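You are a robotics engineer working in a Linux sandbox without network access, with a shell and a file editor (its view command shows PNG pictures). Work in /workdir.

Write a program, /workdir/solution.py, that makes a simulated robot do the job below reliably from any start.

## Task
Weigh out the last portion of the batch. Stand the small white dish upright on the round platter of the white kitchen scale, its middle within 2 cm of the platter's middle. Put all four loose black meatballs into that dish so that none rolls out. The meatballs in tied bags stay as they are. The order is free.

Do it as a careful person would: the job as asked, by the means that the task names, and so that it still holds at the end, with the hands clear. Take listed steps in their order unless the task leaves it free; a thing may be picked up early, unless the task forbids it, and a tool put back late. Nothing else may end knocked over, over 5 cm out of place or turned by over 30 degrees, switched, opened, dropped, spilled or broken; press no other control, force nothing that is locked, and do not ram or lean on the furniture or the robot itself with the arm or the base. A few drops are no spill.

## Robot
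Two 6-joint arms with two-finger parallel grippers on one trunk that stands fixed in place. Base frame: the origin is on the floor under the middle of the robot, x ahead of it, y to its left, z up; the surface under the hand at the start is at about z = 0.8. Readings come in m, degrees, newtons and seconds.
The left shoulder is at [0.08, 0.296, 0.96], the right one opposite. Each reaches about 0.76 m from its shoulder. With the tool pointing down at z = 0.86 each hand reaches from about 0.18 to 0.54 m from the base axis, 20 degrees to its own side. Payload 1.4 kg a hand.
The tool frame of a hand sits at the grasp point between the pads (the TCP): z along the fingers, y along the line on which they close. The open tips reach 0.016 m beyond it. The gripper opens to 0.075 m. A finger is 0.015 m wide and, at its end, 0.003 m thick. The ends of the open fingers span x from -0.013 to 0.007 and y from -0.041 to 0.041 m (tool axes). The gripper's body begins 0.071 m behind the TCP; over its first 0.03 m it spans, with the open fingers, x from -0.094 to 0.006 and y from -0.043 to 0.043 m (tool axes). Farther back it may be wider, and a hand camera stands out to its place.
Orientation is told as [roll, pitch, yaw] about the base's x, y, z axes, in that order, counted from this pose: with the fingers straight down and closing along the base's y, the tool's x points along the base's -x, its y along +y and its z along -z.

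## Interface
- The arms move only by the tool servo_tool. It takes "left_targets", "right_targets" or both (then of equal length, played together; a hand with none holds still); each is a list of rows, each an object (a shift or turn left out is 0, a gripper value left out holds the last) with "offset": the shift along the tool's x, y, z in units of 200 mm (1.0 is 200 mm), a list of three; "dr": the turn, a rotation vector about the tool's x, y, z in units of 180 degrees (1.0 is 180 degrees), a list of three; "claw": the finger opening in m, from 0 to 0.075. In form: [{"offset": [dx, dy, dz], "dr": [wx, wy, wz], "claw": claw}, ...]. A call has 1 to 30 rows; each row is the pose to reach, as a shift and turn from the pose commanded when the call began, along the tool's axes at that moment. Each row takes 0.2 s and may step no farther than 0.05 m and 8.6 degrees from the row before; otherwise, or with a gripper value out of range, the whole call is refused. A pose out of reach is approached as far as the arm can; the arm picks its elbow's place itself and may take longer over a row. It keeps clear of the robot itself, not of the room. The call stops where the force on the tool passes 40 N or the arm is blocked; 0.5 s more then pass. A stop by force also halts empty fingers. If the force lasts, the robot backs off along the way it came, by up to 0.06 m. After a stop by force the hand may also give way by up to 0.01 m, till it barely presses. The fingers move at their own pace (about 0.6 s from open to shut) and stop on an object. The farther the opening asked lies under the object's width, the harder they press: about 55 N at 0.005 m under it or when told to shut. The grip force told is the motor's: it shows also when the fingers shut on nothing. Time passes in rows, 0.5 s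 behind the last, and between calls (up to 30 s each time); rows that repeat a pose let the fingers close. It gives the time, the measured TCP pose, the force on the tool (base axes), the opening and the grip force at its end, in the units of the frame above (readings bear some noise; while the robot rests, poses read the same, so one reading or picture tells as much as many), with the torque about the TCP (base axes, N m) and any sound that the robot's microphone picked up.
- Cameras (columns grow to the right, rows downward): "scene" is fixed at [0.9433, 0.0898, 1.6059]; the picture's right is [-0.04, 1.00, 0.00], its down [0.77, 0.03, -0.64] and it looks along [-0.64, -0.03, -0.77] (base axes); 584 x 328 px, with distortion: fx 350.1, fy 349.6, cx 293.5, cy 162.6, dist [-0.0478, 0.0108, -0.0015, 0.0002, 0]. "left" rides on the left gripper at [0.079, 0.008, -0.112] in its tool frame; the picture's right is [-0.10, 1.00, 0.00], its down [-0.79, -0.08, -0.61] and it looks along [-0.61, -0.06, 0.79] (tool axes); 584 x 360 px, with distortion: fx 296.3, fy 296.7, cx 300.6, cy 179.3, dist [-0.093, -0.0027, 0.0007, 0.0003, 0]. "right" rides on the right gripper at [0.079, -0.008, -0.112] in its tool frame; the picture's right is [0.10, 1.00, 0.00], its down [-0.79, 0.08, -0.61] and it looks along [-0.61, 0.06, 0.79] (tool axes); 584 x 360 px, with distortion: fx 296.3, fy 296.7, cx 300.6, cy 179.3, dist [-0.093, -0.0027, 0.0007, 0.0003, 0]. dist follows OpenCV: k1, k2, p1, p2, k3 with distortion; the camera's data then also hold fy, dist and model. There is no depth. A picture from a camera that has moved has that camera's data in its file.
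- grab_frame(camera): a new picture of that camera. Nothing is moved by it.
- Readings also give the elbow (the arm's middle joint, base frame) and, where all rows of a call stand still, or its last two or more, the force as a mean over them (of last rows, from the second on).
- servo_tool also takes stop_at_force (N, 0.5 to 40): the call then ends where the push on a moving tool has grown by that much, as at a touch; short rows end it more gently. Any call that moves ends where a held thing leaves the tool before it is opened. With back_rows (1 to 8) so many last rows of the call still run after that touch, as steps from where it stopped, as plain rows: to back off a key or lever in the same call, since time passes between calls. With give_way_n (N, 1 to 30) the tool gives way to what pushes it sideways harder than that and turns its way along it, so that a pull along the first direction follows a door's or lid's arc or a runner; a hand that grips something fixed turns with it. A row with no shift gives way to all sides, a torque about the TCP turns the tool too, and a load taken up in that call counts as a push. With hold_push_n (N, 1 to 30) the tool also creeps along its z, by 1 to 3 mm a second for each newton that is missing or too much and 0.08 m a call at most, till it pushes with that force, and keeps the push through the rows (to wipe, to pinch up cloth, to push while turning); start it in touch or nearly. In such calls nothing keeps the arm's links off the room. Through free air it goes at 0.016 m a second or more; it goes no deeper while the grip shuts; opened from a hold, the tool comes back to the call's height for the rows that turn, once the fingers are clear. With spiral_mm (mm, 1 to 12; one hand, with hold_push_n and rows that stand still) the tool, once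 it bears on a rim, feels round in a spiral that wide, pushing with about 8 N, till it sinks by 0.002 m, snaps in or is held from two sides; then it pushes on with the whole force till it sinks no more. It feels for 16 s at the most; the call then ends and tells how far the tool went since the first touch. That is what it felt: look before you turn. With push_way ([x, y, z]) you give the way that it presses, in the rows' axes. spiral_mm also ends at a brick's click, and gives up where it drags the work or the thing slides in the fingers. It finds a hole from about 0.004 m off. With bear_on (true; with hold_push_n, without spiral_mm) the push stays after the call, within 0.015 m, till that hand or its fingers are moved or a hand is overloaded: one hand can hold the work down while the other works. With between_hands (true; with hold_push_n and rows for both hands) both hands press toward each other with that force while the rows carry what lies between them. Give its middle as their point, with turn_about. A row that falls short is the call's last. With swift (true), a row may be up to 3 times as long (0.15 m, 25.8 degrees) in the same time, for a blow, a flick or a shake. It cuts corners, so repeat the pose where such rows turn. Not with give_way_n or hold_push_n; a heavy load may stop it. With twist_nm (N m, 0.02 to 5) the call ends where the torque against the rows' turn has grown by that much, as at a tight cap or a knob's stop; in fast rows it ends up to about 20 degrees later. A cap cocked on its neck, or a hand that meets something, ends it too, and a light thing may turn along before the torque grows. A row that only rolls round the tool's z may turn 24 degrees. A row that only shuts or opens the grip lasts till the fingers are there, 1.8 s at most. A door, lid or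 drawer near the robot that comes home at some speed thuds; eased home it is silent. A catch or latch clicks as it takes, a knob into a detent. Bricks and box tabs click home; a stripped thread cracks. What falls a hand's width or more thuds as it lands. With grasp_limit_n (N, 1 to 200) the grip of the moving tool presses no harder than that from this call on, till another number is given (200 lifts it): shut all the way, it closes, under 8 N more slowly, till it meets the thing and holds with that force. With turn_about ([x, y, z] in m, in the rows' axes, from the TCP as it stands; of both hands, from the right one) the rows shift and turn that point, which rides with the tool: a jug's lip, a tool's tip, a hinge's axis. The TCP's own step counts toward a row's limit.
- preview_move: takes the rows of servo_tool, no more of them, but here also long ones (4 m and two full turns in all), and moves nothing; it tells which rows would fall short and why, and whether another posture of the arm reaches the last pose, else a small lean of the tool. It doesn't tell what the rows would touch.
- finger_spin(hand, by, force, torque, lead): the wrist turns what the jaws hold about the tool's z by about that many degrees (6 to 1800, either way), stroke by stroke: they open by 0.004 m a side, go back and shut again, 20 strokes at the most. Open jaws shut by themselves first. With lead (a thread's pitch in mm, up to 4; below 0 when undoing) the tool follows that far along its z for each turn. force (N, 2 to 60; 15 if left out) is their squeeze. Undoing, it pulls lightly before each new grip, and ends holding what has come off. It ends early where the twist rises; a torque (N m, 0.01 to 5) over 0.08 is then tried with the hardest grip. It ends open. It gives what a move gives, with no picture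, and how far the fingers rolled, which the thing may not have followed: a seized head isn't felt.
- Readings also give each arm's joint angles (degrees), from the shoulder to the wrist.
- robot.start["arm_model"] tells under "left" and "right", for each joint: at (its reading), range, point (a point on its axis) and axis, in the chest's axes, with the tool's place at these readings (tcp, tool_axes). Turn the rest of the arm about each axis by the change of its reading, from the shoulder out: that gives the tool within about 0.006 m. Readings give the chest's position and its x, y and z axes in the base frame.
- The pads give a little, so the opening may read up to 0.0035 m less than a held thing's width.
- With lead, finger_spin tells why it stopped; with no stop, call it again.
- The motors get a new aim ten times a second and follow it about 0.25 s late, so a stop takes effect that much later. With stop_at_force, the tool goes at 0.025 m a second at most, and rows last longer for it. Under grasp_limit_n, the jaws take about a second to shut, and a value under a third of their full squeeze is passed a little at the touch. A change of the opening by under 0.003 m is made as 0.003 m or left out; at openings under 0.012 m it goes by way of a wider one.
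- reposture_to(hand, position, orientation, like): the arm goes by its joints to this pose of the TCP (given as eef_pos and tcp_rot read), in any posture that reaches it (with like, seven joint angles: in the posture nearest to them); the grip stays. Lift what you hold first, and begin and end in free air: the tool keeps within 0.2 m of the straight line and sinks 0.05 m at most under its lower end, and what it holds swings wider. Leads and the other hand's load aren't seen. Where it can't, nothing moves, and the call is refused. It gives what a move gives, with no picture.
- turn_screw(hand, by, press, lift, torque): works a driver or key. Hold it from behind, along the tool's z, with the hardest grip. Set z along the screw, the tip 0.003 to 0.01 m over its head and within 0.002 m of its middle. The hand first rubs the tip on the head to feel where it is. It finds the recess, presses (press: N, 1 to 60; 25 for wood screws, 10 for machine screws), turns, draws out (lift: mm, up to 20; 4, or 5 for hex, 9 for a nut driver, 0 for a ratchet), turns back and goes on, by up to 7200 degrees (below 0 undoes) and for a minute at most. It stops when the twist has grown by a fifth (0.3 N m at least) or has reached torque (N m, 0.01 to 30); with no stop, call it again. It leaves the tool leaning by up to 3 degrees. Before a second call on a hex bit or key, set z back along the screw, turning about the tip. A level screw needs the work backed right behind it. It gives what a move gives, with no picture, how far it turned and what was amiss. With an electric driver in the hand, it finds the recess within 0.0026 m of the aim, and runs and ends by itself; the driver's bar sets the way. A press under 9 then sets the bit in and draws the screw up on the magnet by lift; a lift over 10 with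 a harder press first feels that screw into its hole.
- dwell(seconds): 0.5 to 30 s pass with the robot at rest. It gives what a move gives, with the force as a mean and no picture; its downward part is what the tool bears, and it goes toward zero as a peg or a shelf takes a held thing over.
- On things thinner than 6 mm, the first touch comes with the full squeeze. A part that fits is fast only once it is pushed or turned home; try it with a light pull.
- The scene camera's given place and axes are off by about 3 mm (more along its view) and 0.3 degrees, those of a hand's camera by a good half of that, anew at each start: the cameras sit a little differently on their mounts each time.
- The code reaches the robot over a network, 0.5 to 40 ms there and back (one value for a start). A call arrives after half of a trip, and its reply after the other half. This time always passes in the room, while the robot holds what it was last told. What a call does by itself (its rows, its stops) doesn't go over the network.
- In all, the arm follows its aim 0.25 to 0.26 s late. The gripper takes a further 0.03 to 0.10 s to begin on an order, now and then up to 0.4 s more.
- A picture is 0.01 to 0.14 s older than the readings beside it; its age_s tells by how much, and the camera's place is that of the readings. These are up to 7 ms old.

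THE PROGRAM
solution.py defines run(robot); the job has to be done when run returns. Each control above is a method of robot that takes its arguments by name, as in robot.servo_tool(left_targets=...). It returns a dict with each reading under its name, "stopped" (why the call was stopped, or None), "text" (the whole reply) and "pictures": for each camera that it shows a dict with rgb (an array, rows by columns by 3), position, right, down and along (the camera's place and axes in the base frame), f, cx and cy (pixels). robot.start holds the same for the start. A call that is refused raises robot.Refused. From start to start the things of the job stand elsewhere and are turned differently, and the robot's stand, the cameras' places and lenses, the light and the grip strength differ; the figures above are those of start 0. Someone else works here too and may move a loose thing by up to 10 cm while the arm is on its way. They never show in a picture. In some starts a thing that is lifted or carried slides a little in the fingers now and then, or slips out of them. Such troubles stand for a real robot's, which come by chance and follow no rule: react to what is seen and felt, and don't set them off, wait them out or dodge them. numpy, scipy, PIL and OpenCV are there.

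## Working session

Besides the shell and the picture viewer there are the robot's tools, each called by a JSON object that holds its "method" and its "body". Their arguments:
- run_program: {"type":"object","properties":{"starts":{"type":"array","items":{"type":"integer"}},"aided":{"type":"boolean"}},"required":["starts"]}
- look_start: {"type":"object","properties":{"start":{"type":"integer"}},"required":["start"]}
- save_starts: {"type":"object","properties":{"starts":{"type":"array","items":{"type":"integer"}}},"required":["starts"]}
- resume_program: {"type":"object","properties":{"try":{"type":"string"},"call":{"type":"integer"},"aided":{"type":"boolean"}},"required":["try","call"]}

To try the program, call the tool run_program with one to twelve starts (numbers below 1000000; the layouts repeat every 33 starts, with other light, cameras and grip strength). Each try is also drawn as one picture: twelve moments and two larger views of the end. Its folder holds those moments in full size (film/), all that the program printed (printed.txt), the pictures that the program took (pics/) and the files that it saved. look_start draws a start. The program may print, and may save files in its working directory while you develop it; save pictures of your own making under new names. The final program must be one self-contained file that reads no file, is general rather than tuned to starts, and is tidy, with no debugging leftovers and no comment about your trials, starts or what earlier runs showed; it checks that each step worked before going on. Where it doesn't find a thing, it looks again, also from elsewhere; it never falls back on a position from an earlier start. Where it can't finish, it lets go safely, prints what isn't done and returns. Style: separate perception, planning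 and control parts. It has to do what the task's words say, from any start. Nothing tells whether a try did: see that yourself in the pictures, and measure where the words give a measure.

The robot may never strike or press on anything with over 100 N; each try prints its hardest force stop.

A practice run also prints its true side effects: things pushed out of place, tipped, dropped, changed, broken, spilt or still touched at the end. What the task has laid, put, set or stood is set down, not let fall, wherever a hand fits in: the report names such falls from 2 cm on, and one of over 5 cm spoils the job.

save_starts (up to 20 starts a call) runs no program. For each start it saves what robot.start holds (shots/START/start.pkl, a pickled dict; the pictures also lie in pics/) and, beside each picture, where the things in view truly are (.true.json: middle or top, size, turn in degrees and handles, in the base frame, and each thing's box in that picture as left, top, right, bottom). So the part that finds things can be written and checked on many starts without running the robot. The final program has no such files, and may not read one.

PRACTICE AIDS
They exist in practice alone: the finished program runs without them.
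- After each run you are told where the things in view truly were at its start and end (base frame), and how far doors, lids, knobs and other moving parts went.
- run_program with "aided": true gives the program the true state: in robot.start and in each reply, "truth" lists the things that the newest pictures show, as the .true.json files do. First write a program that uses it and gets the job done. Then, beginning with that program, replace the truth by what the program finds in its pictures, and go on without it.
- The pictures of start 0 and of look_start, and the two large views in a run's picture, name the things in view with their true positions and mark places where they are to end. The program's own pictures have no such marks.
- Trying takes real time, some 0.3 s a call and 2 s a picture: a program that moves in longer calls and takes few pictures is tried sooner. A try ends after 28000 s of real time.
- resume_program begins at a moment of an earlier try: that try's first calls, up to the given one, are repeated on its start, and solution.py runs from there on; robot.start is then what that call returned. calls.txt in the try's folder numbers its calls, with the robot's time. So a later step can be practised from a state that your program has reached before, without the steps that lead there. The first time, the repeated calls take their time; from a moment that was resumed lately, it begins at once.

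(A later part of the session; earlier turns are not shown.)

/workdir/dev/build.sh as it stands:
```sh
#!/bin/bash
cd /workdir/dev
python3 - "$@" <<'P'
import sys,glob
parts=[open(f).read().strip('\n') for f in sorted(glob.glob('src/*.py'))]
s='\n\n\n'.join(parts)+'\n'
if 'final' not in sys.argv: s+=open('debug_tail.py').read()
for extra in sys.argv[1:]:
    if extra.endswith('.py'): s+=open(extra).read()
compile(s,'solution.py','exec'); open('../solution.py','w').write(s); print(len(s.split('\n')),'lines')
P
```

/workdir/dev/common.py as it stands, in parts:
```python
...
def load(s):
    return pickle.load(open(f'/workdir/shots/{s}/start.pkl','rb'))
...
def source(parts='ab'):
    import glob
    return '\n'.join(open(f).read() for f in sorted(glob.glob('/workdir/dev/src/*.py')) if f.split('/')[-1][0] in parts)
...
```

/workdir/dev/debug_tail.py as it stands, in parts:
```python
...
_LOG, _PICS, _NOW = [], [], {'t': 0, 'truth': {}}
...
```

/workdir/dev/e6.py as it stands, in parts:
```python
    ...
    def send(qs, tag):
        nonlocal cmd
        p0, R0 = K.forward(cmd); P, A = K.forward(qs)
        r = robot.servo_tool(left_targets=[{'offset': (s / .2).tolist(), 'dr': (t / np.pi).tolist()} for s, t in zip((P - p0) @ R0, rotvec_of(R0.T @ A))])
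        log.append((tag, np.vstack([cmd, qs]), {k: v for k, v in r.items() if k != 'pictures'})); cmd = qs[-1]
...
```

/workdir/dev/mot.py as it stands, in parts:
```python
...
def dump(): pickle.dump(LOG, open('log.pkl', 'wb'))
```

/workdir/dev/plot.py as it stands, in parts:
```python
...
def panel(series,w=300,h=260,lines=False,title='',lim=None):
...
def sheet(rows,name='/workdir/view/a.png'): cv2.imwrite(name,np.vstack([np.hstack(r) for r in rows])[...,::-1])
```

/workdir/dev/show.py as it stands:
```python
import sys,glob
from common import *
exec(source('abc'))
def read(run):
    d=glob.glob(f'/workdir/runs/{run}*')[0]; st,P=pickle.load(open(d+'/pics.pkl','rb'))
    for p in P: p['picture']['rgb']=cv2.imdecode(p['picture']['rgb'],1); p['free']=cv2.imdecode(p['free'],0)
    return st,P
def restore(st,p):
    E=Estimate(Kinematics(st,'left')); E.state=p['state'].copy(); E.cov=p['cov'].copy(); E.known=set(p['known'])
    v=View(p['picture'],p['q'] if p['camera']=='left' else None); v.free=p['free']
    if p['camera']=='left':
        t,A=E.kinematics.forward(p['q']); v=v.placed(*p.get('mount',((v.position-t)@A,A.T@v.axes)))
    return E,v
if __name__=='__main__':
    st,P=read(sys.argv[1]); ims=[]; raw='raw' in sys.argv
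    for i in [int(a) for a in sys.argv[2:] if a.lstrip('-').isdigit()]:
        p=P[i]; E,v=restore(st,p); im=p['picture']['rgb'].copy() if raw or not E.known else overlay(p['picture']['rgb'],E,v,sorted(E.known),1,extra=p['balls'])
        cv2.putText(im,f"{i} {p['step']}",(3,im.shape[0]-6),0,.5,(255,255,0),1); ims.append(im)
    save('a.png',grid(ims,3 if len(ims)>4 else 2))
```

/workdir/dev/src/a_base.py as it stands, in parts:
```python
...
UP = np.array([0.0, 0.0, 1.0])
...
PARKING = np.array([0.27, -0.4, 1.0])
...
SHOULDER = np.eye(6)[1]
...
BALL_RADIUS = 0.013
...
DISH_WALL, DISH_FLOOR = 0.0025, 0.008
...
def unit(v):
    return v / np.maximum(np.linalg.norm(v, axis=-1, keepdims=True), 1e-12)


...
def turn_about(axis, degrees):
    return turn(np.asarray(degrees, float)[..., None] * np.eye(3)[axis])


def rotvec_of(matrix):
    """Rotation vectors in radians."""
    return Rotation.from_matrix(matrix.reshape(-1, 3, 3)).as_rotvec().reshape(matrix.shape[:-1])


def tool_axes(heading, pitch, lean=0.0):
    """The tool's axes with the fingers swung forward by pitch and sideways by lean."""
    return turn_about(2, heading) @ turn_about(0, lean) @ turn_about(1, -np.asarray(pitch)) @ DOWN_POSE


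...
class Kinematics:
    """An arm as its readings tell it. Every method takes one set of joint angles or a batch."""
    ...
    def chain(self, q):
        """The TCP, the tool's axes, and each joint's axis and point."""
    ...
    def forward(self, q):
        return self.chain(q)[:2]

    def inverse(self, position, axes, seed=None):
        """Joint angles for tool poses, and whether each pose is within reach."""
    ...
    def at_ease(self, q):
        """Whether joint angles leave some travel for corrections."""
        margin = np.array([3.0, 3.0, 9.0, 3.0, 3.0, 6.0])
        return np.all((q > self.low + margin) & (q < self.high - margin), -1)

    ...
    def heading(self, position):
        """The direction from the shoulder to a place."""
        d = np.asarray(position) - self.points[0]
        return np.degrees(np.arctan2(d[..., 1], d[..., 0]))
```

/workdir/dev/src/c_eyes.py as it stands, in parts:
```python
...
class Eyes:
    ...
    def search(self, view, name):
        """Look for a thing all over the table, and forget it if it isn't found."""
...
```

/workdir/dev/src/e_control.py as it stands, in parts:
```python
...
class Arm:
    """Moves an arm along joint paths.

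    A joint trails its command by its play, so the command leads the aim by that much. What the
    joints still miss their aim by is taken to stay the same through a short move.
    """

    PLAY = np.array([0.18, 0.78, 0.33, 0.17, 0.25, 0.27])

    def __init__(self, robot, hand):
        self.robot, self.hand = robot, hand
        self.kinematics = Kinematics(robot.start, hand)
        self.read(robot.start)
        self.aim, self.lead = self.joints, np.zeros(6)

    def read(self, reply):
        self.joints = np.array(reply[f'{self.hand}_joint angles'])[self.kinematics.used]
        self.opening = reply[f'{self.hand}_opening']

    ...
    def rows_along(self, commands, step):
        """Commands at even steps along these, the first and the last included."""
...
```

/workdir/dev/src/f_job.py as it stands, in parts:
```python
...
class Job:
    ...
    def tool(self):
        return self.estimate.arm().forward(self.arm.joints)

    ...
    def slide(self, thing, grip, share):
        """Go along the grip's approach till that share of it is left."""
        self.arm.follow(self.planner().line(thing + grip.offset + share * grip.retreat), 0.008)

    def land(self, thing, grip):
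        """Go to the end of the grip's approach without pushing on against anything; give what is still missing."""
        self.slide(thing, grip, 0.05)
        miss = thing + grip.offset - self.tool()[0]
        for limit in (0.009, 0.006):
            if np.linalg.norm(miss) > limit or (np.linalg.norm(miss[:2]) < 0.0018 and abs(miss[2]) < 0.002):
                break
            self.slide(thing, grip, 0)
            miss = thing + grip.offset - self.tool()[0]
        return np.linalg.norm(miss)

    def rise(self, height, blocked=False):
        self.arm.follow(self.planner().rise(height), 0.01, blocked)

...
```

```bash
cd /workdir/dev; cat > an9.py <<'E'
from common import *
from plot import *
exec(source('a'))
np.set_printoptions(precision=2,suppress=True,linewidth=200)
rows=[]
for s in (3,7):
    st,log=pickle.load(open(f'/workdir/runs/031_start{s}/exp.pkl','rb')); K=Kinematics(st,'left')
    C=np.array([l[1][-1] for l in log]).reshape(48,9,6); Q=np.array([np.array(l[2]['left_joint angles'])[K.used] for l in log]).reshape(48,9,6)
    P=np.array([l[2]['left_eef_pos'] for l in log]).reshape(48,9,3); PC=K.forward(C)[0]
    t,_,ax,pt=K.chain(C[:,6]); rad=unit(t-pt[:,1]); side=ax[:,1]; arc=np.cross(rad,side); F=np.stack([rad,side,arc],1)
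    e=np.einsum('nij,nkj->nki',F,P-PC)*1e3
    print(s,'mean by step (rad,side,arc)\n',e.mean(0).T,'\nstd\n',e.std(0).T,'\nstd of diff\n',np.diff(e,axis=1).std(0).T)
    print('joint err mean\n',(C-Q).mean(0).T[:5],'\njoint diff std\n',np.diff(C-Q,axis=1).std(0).T[:5])
    for name,sel in (('step8',np.arange(48)//2%2==0),('step4',np.arange(48)//2%2==1),('nohold',np.arange(48)//4%2==0),('hold',np.arange(48)//4%2==1),('e<50',C[:,6,2]<50),('e>60',C[:,6,2]>60)):
        print(name,sel.sum(),'diff std',np.diff(e[sel][:,2:7],axis=1).std((0,1)),'mean',e[sel][:,2:7].mean((0,1)),'creep',(e[sel,7]-e[sel,6]).mean(0))
    rows.append([panel([(np.arange(1,8)+i*.02,e[i,1:8,a]) for i in range(18)],lines=True,w=375,h=330,title=str(a)) for a in range(3)]+[panel([(C[:,6,2],e[:,k,2]) for k in (4,5,6)],w=375,h=330,title='arc vs elbow')])
sheet(rows)
E
python3 an9.py
```

```text
3 mean by step (rad,side,arc)
 [[ 0.05 -2.68 -2.81 -2.89 -2.64 -2.59 -2.53 -2.42  3.41]
 [ 0.04  0.   -0.05 -0.02  0.16  0.09  0.02  0.02  0.28]
 [-0.97  3.6   3.69  3.65  3.53  3.81  3.84  3.93 -4.63]] 
std
 [[2.25 1.58 1.53 1.5  1.28 1.31 1.32 1.33 1.71]
 [1.65 2.   2.05 1.96 1.83 1.89 1.86 1.78 1.54]
 [4.74 3.05 2.47 2.3  2.14 1.83 1.8  1.75 2.64]] 
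std of diff
 [[2.23 0.93 0.79 0.94 0.79 0.73 0.16 2.33]
 [1.27 0.7  0.55 0.57 0.39 0.33 0.12 2.59]
 [4.   1.69 1.35 1.43 1.46 1.34 0.14 3.82]]
joint err mean
 [[-0.01 -0.02 -0.03 -0.01 -0.   -0.   -0.02 -0.01  0.03]
 [-0.22  0.52  0.58  0.61  0.6   0.58  0.56  0.55 -0.97]
 [ 0.25  0.11 -0.   -0.08 -0.1  -0.03  0.02  0.04  0.45]
 [-0.21 -0.68 -0.67 -0.65 -0.57 -0.63 -0.66 -0.66  0.3 ]
 [ 0.02 -0.   -0.   -0.01 -0.   -0.   -0.   -0.    0.01]] 
joint diff std
 [[0.18 0.09 0.07 0.07 0.06 0.05 0.03 0.38]
 [0.75 0.25 0.24 0.25 0.16 0.16 0.04 0.36]
 [0.87 0.42 0.31 0.38 0.23 0.24 0.06 0.8 ]
 [0.54 0.25 0.22 0.23 0.19 0.12 0.02 0.43]
 [0.2  0.12 0.07 0.05 0.04 0.03 0.02 0.42]]
step8 24 diff std [0.82 0.52 1.42] mean [-2.92 -0.01  3.28] creep [ 0.08 -0.01  0.12]
step4 24 diff std [0.83 0.43 1.39] mean [-2.47  0.09  4.13] creep [ 0.14 -0.01  0.07]
nohold 24 diff std [0.85 0.43 1.42] mean [-2.98 -0.21  3.43] creep [ 0.16 -0.01  0.14]
hold 24 diff std [0.78 0.52 1.39] mean [-2.41  0.29  3.98] creep [ 0.06 -0.    0.05]
e<50 10 diff std [0.9  0.48 1.85] mean [-2.09 -0.04  4.73] creep [ 0.16 -0.06  0.19]
e>60 26 diff std [0.78 0.49 1.27] mean [-3.08 -0.11  3.1 ] creep [0.08 0.02 0.1 ]
7 mean by step (rad,side,arc)
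 [[ 0.26 -2.32 -2.22 -2.21 -2.17 -2.06 -2.12 -2.    2.93]
 [-0.27 -0.22 -0.31 -0.27 -0.3  -0.31 -0.29 -0.32 -0.04]
 [-1.64  2.98  3.32  3.42  3.24  3.49  3.36  3.4  -5.98]] 
std
 [[1.64 1.49 1.44 1.39 1.32 1.32 1.2  1.13 1.31]
 [1.   1.4  1.48 1.52 1.54 1.54 1.58 1.44 1.  ]
 [4.76 2.79 2.33 2.03 2.05 1.78 1.7  1.68 2.39]] 
std of diff
 [[2.01 0.8  0.61 0.67 0.63 0.55 0.16 1.98]
 [1.05 0.58 0.42 0.35 0.38 0.32 0.24 2.18]
 [4.33 1.3  1.19 1.17 1.   0.86 0.2  3.42]]
joint err mean
 [[-0.08 -0.07 -0.08 -0.07 -0.07 -0.07 -0.07 -0.07 -0.05]
 [-0.25  0.53  0.56  0.58  0.58  0.58  0.57  0.56 -1.01]
 [ 0.12 -0.1  -0.12 -0.14 -0.19 -0.17 -0.17 -0.16  0.32]
 [-0.1  -0.43 -0.44 -0.42 -0.41 -0.4  -0.41 -0.4   0.26]
 [ 0.03  0.    0.    0.01  0.01  0.01  0.01  0.    0.02]] 
joint diff std
 [[0.15 0.08 0.06 0.05 0.05 0.04 0.03 0.3 ]
 [0.75 0.13 0.14 0.12 0.12 0.11 0.05 0.21]
 [0.67 0.26 0.21 0.22 0.18 0.15 0.03 0.6 ]
 [0.38 0.21 0.17 0.1  0.09 0.11 0.04 0.28]
 [0.19 0.1  0.05 0.04 0.04 0.04 0.02 0.35]]
step8 24 diff std [0.63 0.38 1.04] mean [-2.29 -0.35  2.99] creep [ 0.14 -0.03  0.01]
step4 24 diff std [0.61 0.36 1.1 ] mean [-2.02 -0.24  3.74] creep [ 0.09 -0.03  0.07]
nohold 24 diff std [0.67 0.41 1.07] mean [-2.33 -0.47  3.2 ] creep [ 0.15 -0.05  0.08]
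hold 24 diff std [0.56 0.33 1.08] mean [-1.98 -0.12  3.53] creep [ 0.08 -0.01  0.  ]
e<50 10 diff std [0.74 0.39 1.29] mean [-1.63 -0.27  4.41] creep [ 0.09 -0.12  0.06]
e>60 26 diff std [0.6  0.35 0.91] mean [-2.44 -0.36  2.75] creep [0.11 0.03 0.03]
```

View /workdir/view/a.png

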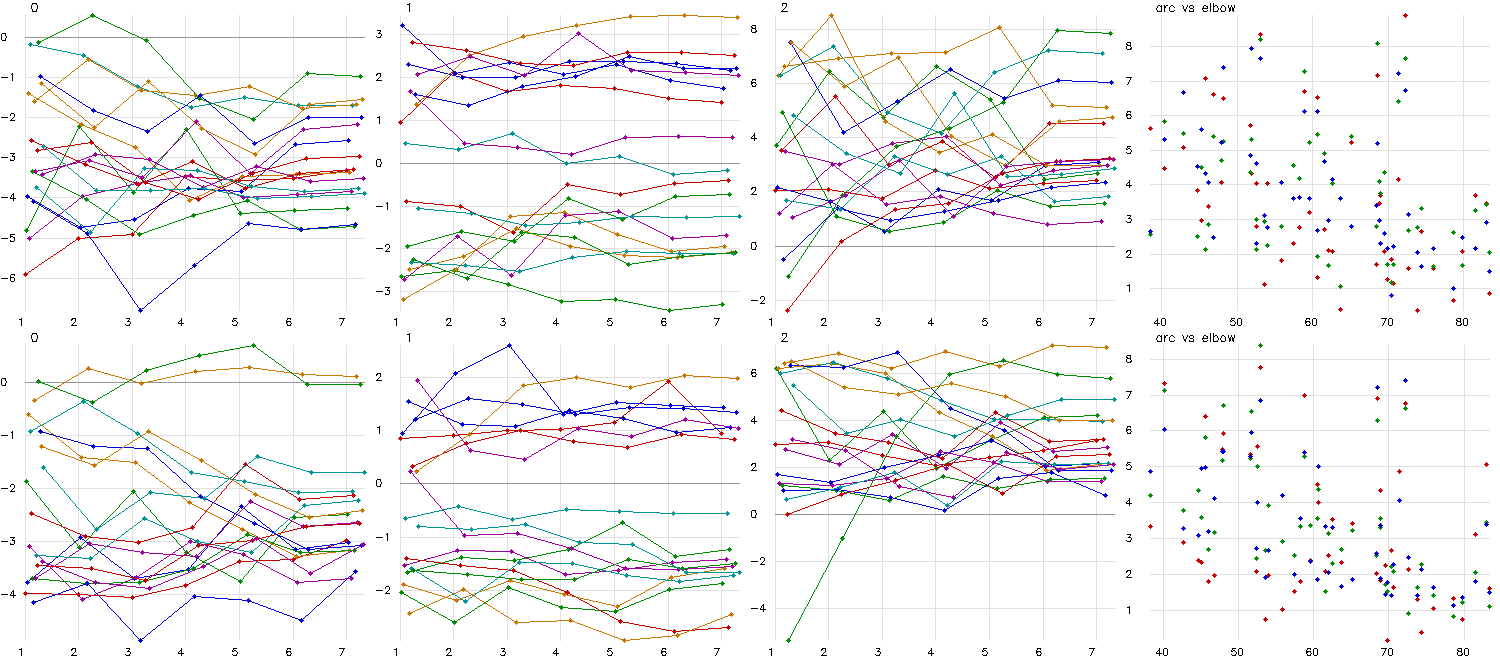

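```bash
cd /workdir/dev; cat > e7.py <<'E'

import pickle
class Arm2(Arm):
    gain, rate, bias = 1.0, 1e3, np.zeros(6)
    def follow(self, path, step, blocked=False):
        kept = np.clip(1.5 - np.abs(path - self.joints).max(1, keepdims=True) / 16, 0, 1)
        biases = kept * (self.bias + self.gain * (self.aim - self.bias - self.joints))
        commands = [self.aim + self.lead]
        for aim in path + biases:
            for part in (0.25, 1.0):
                change = part * (aim - self.aim)
                self.aim, self.lead = self.aim + change, np.clip(self.lead + self.rate * change, -self.PLAY, self.PLAY)
                commands.append(self.aim + self.lead)
        self.bias = biases[-1]
        rows = self.rows_along(np.array(commands), step)
        for first in range(0, len(rows) - 1, 30):
            tcps, axes = self.kinematics.forward(rows[first:first + 31])
            self.send([{'offset': (shift / 0.2).tolist(), 'dr': (twist / np.pi).tolist()}
                       for shift, twist in zip((tcps[1:] - tcps[0]) @ axes[0], rotvec_of(axes[0].T @ axes[1:]))])
VARIANTS = [(1.0, 1e3, (0.18, 0.78, 0.33, 0.17, 0.25, 0.27)), (0.7, 2.0, (0.18, 0.78, 0.27, 0.35, 0.25, 0.27)), (0.7, 0.7, (0.18, 0.78, 0.27, 0.35, 0.25, 0.27)),
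            (0.5, (4, 1, 1, 1, 4, 4), (0.18, 0.78, 0.27, 0.35, 0.25, 0.27)), (0.8, (4, 1, 0.4, 0.4, 4, 4), (0.18, 0.78, 0.27, 0.35, 0.25, 0.27))]
def run(robot):
    rng = np.random.default_rng(3); L = Arm2(robot, 'left'); K = L.kinematics; log = []
    R = Arm(robot, 'right'); R.follow(np.array([R.kinematics.inverse(PARKING + [0, 0, .02], tool_axes(-25, 0))[0]]), 0.03)
    def line(p, A, step=0.008):
        t, B = K.forward(L.joints); s = np.linspace(0, 1, 7)[1:, None]
        q = K.inverse(t + s * (p - t), np.array([B] * 6) if A is None else np.array([A] * 6))[0]
        L.follow(q, step); return K.forward(L.joints)[0] - p
    for trial in range(120):
        v = trial // 2 % len(VARIANTS); L.gain, L.rate, L.PLAY = VARIANTS[v][0], np.array(VARIANTS[v][1]), np.array(VARIANTS[v][2])
        while True:
            p = np.array([rng.uniform(.52, .68), rng.uniform(.1, .25), .89]) if trial % 2 else np.array([rng.uniform(.45, .58), rng.uniform(-.1, -.02), .93])
            A = tool_axes(K.heading(p) + rng.uniform(-25, 25), rng.uniform(10, 48), rng.uniform(-12, 12))
            back = -A[:, 2] * 0.062 if trial % 2 else 0.055 * unit(UP - 1.5 * A[:, 2]); q, ok = K.inverse(np.array([p, p + back]), np.array([A, A]))
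            if ok.all() and K.at_ease(q).all() and q[0, 2] < 75: break
        s = np.linspace(0, 1, 21)[1:, None]; L.follow(L.joints + s * (q[1] - L.joints) - 3 * np.sin(np.pi * s) ** .6 * SHOULDER, 0.035)
        m = []; u = unit(back)
        for left, noise in ((0.026, 0.002), (0.009, 0.001), (0, 0), (0, 0)):
            p = p + rng.normal(0, noise, 3); m.append(line(p + left * u, None))
        log.append((v, u, np.array(m), L.joints))
        L.follow(np.array([q[1]]), 0.03)
    pickle.dump(log, open('exp.pkl', 'wb'))
E
./build.sh final e7.py
```

```text
1356 lines
```

{"method": "run_program", "body": {"starts": [3,7], "aided": true}}

```text
start 3: the program ran to its end; ended at 1076 s after 721 calls; force stops 0; side effects: none; picture: runs/032_start3/film.png
truly, at the start (base frame, m): dip dish middle [0.472, 0.191, 0.815], turned -115.0 degrees; scale platter middle [0.515, -0.08, 0.834], turned -90.0 degrees; black meatball middle [0.596, 0.17, 0.814], turned -14.0 degrees; black meatball middle [0.625, 0.115, 0.814], turned -173.0 degrees; black meatball middle [0.589, 0.229, 0.814], turned 145.0 degrees; black meatball middle [0.638, 0.226, 0.815], turned -56.0 degrees; power key middle [0.399, -0.092, 0.828], slid to -0.0 (shut 0.0, open 0.001); tare key middle [0.399, -0.114, 0.828], slid to -0.0 (shut 0.0, open 0.001); light key middle [0.399, -0.136, 0.828], slid to -0.0 (shut 0.0, open 0.001); kitchen scale middle [0.48, -0.08, 0.816], turned -90.0 degrees
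truly, at the end (base frame, m): dip dish middle [0.472, 0.191, 0.815], turned -115.0 degrees; scale platter middle [0.515, -0.08, 0.834], turned -90.0 degrees; black meatball middle [0.596, 0.17, 0.814], turned -14.0 degrees; black meatball middle [0.625, 0.115, 0.814], turned -173.0 degrees; black meatball middle [0.589, 0.229, 0.814], turned 145.0 degrees; black meatball middle [0.638, 0.226, 0.815], turned -56.0 degrees; steel tray middle [0.709, 0.18, 0.825], turned -93.0 degrees; kitchen scale middle [0.48, -0.08, 0.816], turned -90.0 degrees; power key middle [0.399, -0.092, 0.828], slid to -0.0 (shut 0.0, open 0.001); tare key middle [0.399, -0.114, 0.828], slid to -0.0 (shut 0.0, open 0.001); light key middle [0.399, -0.136, 0.828], slid to -0.0 (shut 0.0, open 0.001); open plastic bag middle [0.753, -0.13, 0.833]; soy sauce cap middle [0.924, 0.058, 0.96], turned -65.0 degrees; zip bag of flour middle [0.593, -0.53, 0.828], turned -76.0 degrees; soy sauce bottle middle [0.924, 0.058, 0.881], turned -65.0 degrees; zip bag of flour middle [0.601, -0.536, 0.82], turned -83.0 degrees
truly, parts that move: power key slides from 0 (shut) to 1 (open) mm: -0 at the start, -0 to -0 on the way, -0 at the end; tare key slides from 0 (shut) to 1 (open) mm: -0 at the start, -0 to -0 on the way, -0 at the end; light key slides from 0 (shut) to 1 (open) mm: -0 at the start, -0 to -0 on the way, -0 at the end

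start 7: the program ran to its end; ended at 1085 s after 721 calls; force stops 0; side effects: none; picture: runs/032_start7/film.png
truly, at the start (base frame, m): dip dish middle [0.35, 0.117, 0.815], turned -142.0 degrees; scale platter middle [0.465, -0.08, 0.834], turned -90.0 degrees; black meatball middle [0.546, 0.17, 0.814], turned -14.0 degrees; black meatball middle [0.575, 0.115, 0.814], turned -173.0 degrees; black meatball middle [0.539, 0.229, 0.814], turned 145.0 degrees; black meatball middle [0.588, 0.226, 0.815], turned -56.0 degrees; power key middle [0.349, -0.092, 0.828], slid to -0.0 (shut 0.0, open 0.001); tare key middle [0.349, -0.114, 0.828], slid to -0.0 (shut 0.0, open 0.001); light key middle [0.349, -0.136, 0.828], slid to -0.0 (shut 0.0, open 0.001); kitchen scale middle [0.43, -0.08, 0.816], turned -90.0 degrees; steel tray middle [0.659, 0.18, 0.825], turned -93.0 degrees
truly, at the end (base frame, m): dip dish middle [0.35, 0.117, 0.815], turned -142.0 degrees; scale platter middle [0.465, -0.08, 0.834], turned -90.0 degrees; black meatball middle [0.546, 0.17, 0.814], turned -14.0 degrees; black meatball middle [0.575, 0.115, 0.814], turned -173.0 degrees; black meatball middle [0.539, 0.229, 0.814], turned 145.0 degrees; black meatball middle [0.588, 0.226, 0.815], turned -56.0 degrees; steel tray middle [0.659, 0.18, 0.825], turned -93.0 degrees; kitchen scale middle [0.43, -0.08, 0.816], turned -90.0 degrees; power key middle [0.349, -0.092, 0.828], slid to -0.0 (shut 0.0, open 0.001); light key middle [0.349, -0.136, 0.828], slid to -0.0 (shut 0.0, open 0.001); soy sauce cap middle [0.874, 0.058, 0.96], turned -65.0 degrees; open plastic bag middle [0.703, -0.13, 0.833]; tare key middle [0.349, -0.114, 0.828], slid to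 -0.0 (shut 0.0, open 0.001); soy sauce bottle middle [0.874, 0.058, 0.881], turned -65.0 degrees; zip bag of flour middle [0.543, -0.53, 0.828], turned -76.0 degrees; zip bag of flour middle [0.551, -0.536, 0.82], turned -83.0 degrees
truly, parts that move: power key slides from 0 (shut) to 1 (open) mm: -0 at the start, -0 to -0 on the way, -0 at the end; tare key slides from 0 (shut) to 1 (open) mm: -0 at the start, -0 to -0 on the way, -0 at the end; light key slides from 0 (shut) to 1 (open) mm: -0 at the start, -0 to -0 on the way, -0 at the end
```

```bash
cd /workdir/dev; cat > an10.py <<'E'
import pickle,sys,glob,numpy as np
np.set_printoptions(precision=1,suppress=True,linewidth=200)
log=sum([pickle.load(open(f,'rb')) for f in glob.glob(f'/workdir/runs/{sys.argv[1]}_start*/exp.pkl')],[])
for v in sorted({l[0] for l in log}):
    M=np.array([l[2] for l in log if l[0]==v])*1e3; U=np.array([l[1] for l in log if l[0]==v])
    a=np.einsum('nki,ni->nk',M,U); lat=np.linalg.norm(M-a[...,None]*U[:,None],axis=2)
    print(v,len(M),'along mean',a.mean(0),'std',a.std(0),'max',abs(a).max(0),'| lateral rms',np.sqrt((lat**2).mean(0)),'max',lat.max(0),'| z rms',np.sqrt((M[...,2]**2).mean(0)))
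E
python3 an10.py 032
```

```text
0 48 along mean [ 0.5 -0.  -0.  -0.5] std [1.5 1.4 1.2 1.4] max [3.7 4.7 3.6 3.3] | lateral rms [2.7 1.8 2.  2.7] max [5.3 4.2 4.2 9.3] | z rms [1.8 1.9 1.6 2.4]
1 48 along mean [-0.2  0.1 -0.3 -0.7] std [1.6 1.2 1.  1.3] max [3.3 4.3 4.1 4.6] | lateral rms [2.3 1.7 1.6 1.4] max [5.3 3.7 5.1 4.2] | z rms [2.2 1.6 1.4 1.7]
2 48 along mean [-0.4 -0.4  0.1 -1. ] std [2.5 1.7 1.2 1.9] max [6.3 5.2 3.8 8.6] | lateral rms [3.1 2.1 1.7 1.6] max [8.8 6.6 5.3 5.9] | z rms [3.5 2.3 1.7 2.5]
3 48 along mean [-0.2 -0.3 -0.2 -0.7] std [1.3 1.6 1.4 1.2] max [3.1 5.7 3.7 3.4] | lateral rms [2.1 1.8 1.6 1.4] max [4.1 4.9 3.9 2.9] | z rms [1.7 2.  1.5 1.5]
4 48 along mean [ 0.1 -0.  -0.5 -0.6] std [2.  1.1 1.3 1.6] max [6.  2.5 4.6 5.5] | lateral rms [3.2 1.9 1.5 1.7] max [11.2  4.5  4.6  4.4] | z rms [3.1 1.5 1.6 2. ]
```

```bash
cd /workdir/dev; cat > t_tilt.py <<'E'
from show import *
import re
for run in sys.argv[1:]:
    st,P=read(run); K=Kinematics(st,'left'); d=glob.glob(f'/workdir/runs/{run}*')[0]; out=[]
    S=[p for p in P if p['camera']=='scene' and p['step']=='survey']
    def ind(p):
        T=p['truth']; D=T['dip dish'][0]; return {tuple(b['size']):b for b in T['black meatball'] if np.linalg.norm(np.subtract(b['centre'],D['centre']))<.04}
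    for l in open(d+'/dbg.txt'):
        m=re.search(r'plan (take|serve)_ball.* q \[(.*)\]',l)
        if m:
            A=K.forward(np.array(m[2].split(),float))[1]
            if m[1]=='take': G=A
            else:
                t=float(l.split()[0]); dt=np.degrees(np.arccos((A@G.T)[2,2])); a=[p for p in S if p['t']<t][-1]; b=[p for p in S if p['t']>t]
                if not b: continue
                new=[v for k,v in ind(b[0]).items() if k not in ind(a)]
                out.append('%2.0f->%s'%(dt,[v['tilt'] for v in new]))
    print(run,out)
E
python3 t_tilt.py 010_start7 010_start25 010_start0 010_start3 010_start8 010_start12 008_start1 008_start2 008_start5
```

```text
010_start7 ['16->[0]', '13->[45]', '26->[40]', '30->[50]']
010_start25 [' 9->[45]', ' 5->[0]', '32->[0]', '24->[34]']
010_start0 [' 9->[2]', '26->[39]', '43->[42]', '34->[55]']
010_start3 [' 8->[0]', '27->[42]', ' 8->[0]', '13->[43]']
010_start8 ['12->[47]', '29->[0]', '13->[0]', '12->[22]']
010_start12 ['12->[5]', '26->[28]', '30->[12]', '18->[0]']
008_start1 ['11->[0]', '10->[0]', '19->[36]', '30->[76]']
008_start2 ['15->[1]', '13->[0]', '17->[3]', '18->[40]']
008_start5 [' 6->[0]', ' 5->[1]', '12->[3]', '25->[54]']
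```

```bash
cd /workdir/dev; python3 - <<'E'
p='src/e_control.py'; s=open(p).read()
old=s[s.index("    A joint trails its command"):s.index("    def __init__")]
new='''    A joint trails its command by its play, so the command leads the aim by that much; at a reversal
    the lead changes over gradually. What the joints still miss their aim by is learned as a bias,
    which holds through short moves.
    """

    PLAY = np.array([0.18, 0.78, 0.27, 0.35, 0.25, 0.27])
    LEAD_RATE = np.array([4.0, 2.0, 1.5, 1.5, 4.0, 4.0])
    BIAS_GAIN = 0.65

'''
s=s.replace(old,new)
s=s.replace("""        self.read(robot.start)
        self.aim, self.lead = self.joints, np.zeros(6)
""","""        self.read(robot.start)
        self.start_afresh()

    def start_afresh(self):
        self.aim, self.lead, self.bias = self.joints, np.zeros(6), np.zeros(6)
""")
s=s.replace("""            self.aim, self.lead = self.joints, np.zeros(6)
            raise""","""            self.start_afresh()
            raise""")
old=s[s.index("        commands = [self.aim + self.lead]"):s.index("        rows = self.rows_along")]
new='''        biases = kept * (self.bias + self.BIAS_GAIN * (self.aim - self.bias - self.joints))
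        commands = [self.aim + self.lead]
        for aim, share in itertools.product(path + biases, (0.25, 1.0)):
            change = share * (aim - self.aim)
            self.aim, self.lead = self.aim + change, np.clip(self.lead + self.LEAD_RATE * change, -self.PLAY, self.PLAY)
            commands.append(self.aim + self.lead)
        self.bias = biases[-1]
'''
s=s.replace(old,new); open(p,'w').write(s)
p='src/f_job.py'; s=open(p).read()
old=s[s.index("        self.slide(thing, grip, 0.05)\n"):s.index("    def rise(self, height, blocked")]
new='''        for share in (0.009 / np.linalg.norm(grip.retreat), 0, 0):
            self.slide(thing, grip, share)
            miss = np.linalg.norm(thing + grip.offset + share * grip.retreat - self.tool()[0])
            if miss > 0.008 or (share == 0 and miss < 0.003):
                break
        return np.linalg.norm(thing + grip.offset - self.tool()[0])

'''
s=s.replace(old,new); open(p,'w').write(s)
E
cat > x_axes.py <<'E'

def serving_spots(served):
    yaw = _NOW['yaw']
    spots = 0.0215 * np.array([turn_about(2, yaw + 90 * k)[:, 0] for k in range(4)]) + (DISH_FLOOR + BALL_RADIUS) * UP
    gaps = np.linalg.norm(spots[:, None] - served, axis=-1)
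    lifts = np.sqrt(np.maximum((2 * BALL_RADIUS) ** 2 - gaps ** 2, 0)).max(1, initial=0)
    return spots, lifts, 3000 * np.maximum(0.022 - gaps, 0).sum(1)
_t0 = _truth
def _truth(r):
    _t0(r)
    if 'dip dish' in _NOW['truth']: _NOW['yaw'] = _NOW['truth']['dip dish'][0]['yaw']
E
./build.sh x_axes.py
```

```text
1411 lines
```

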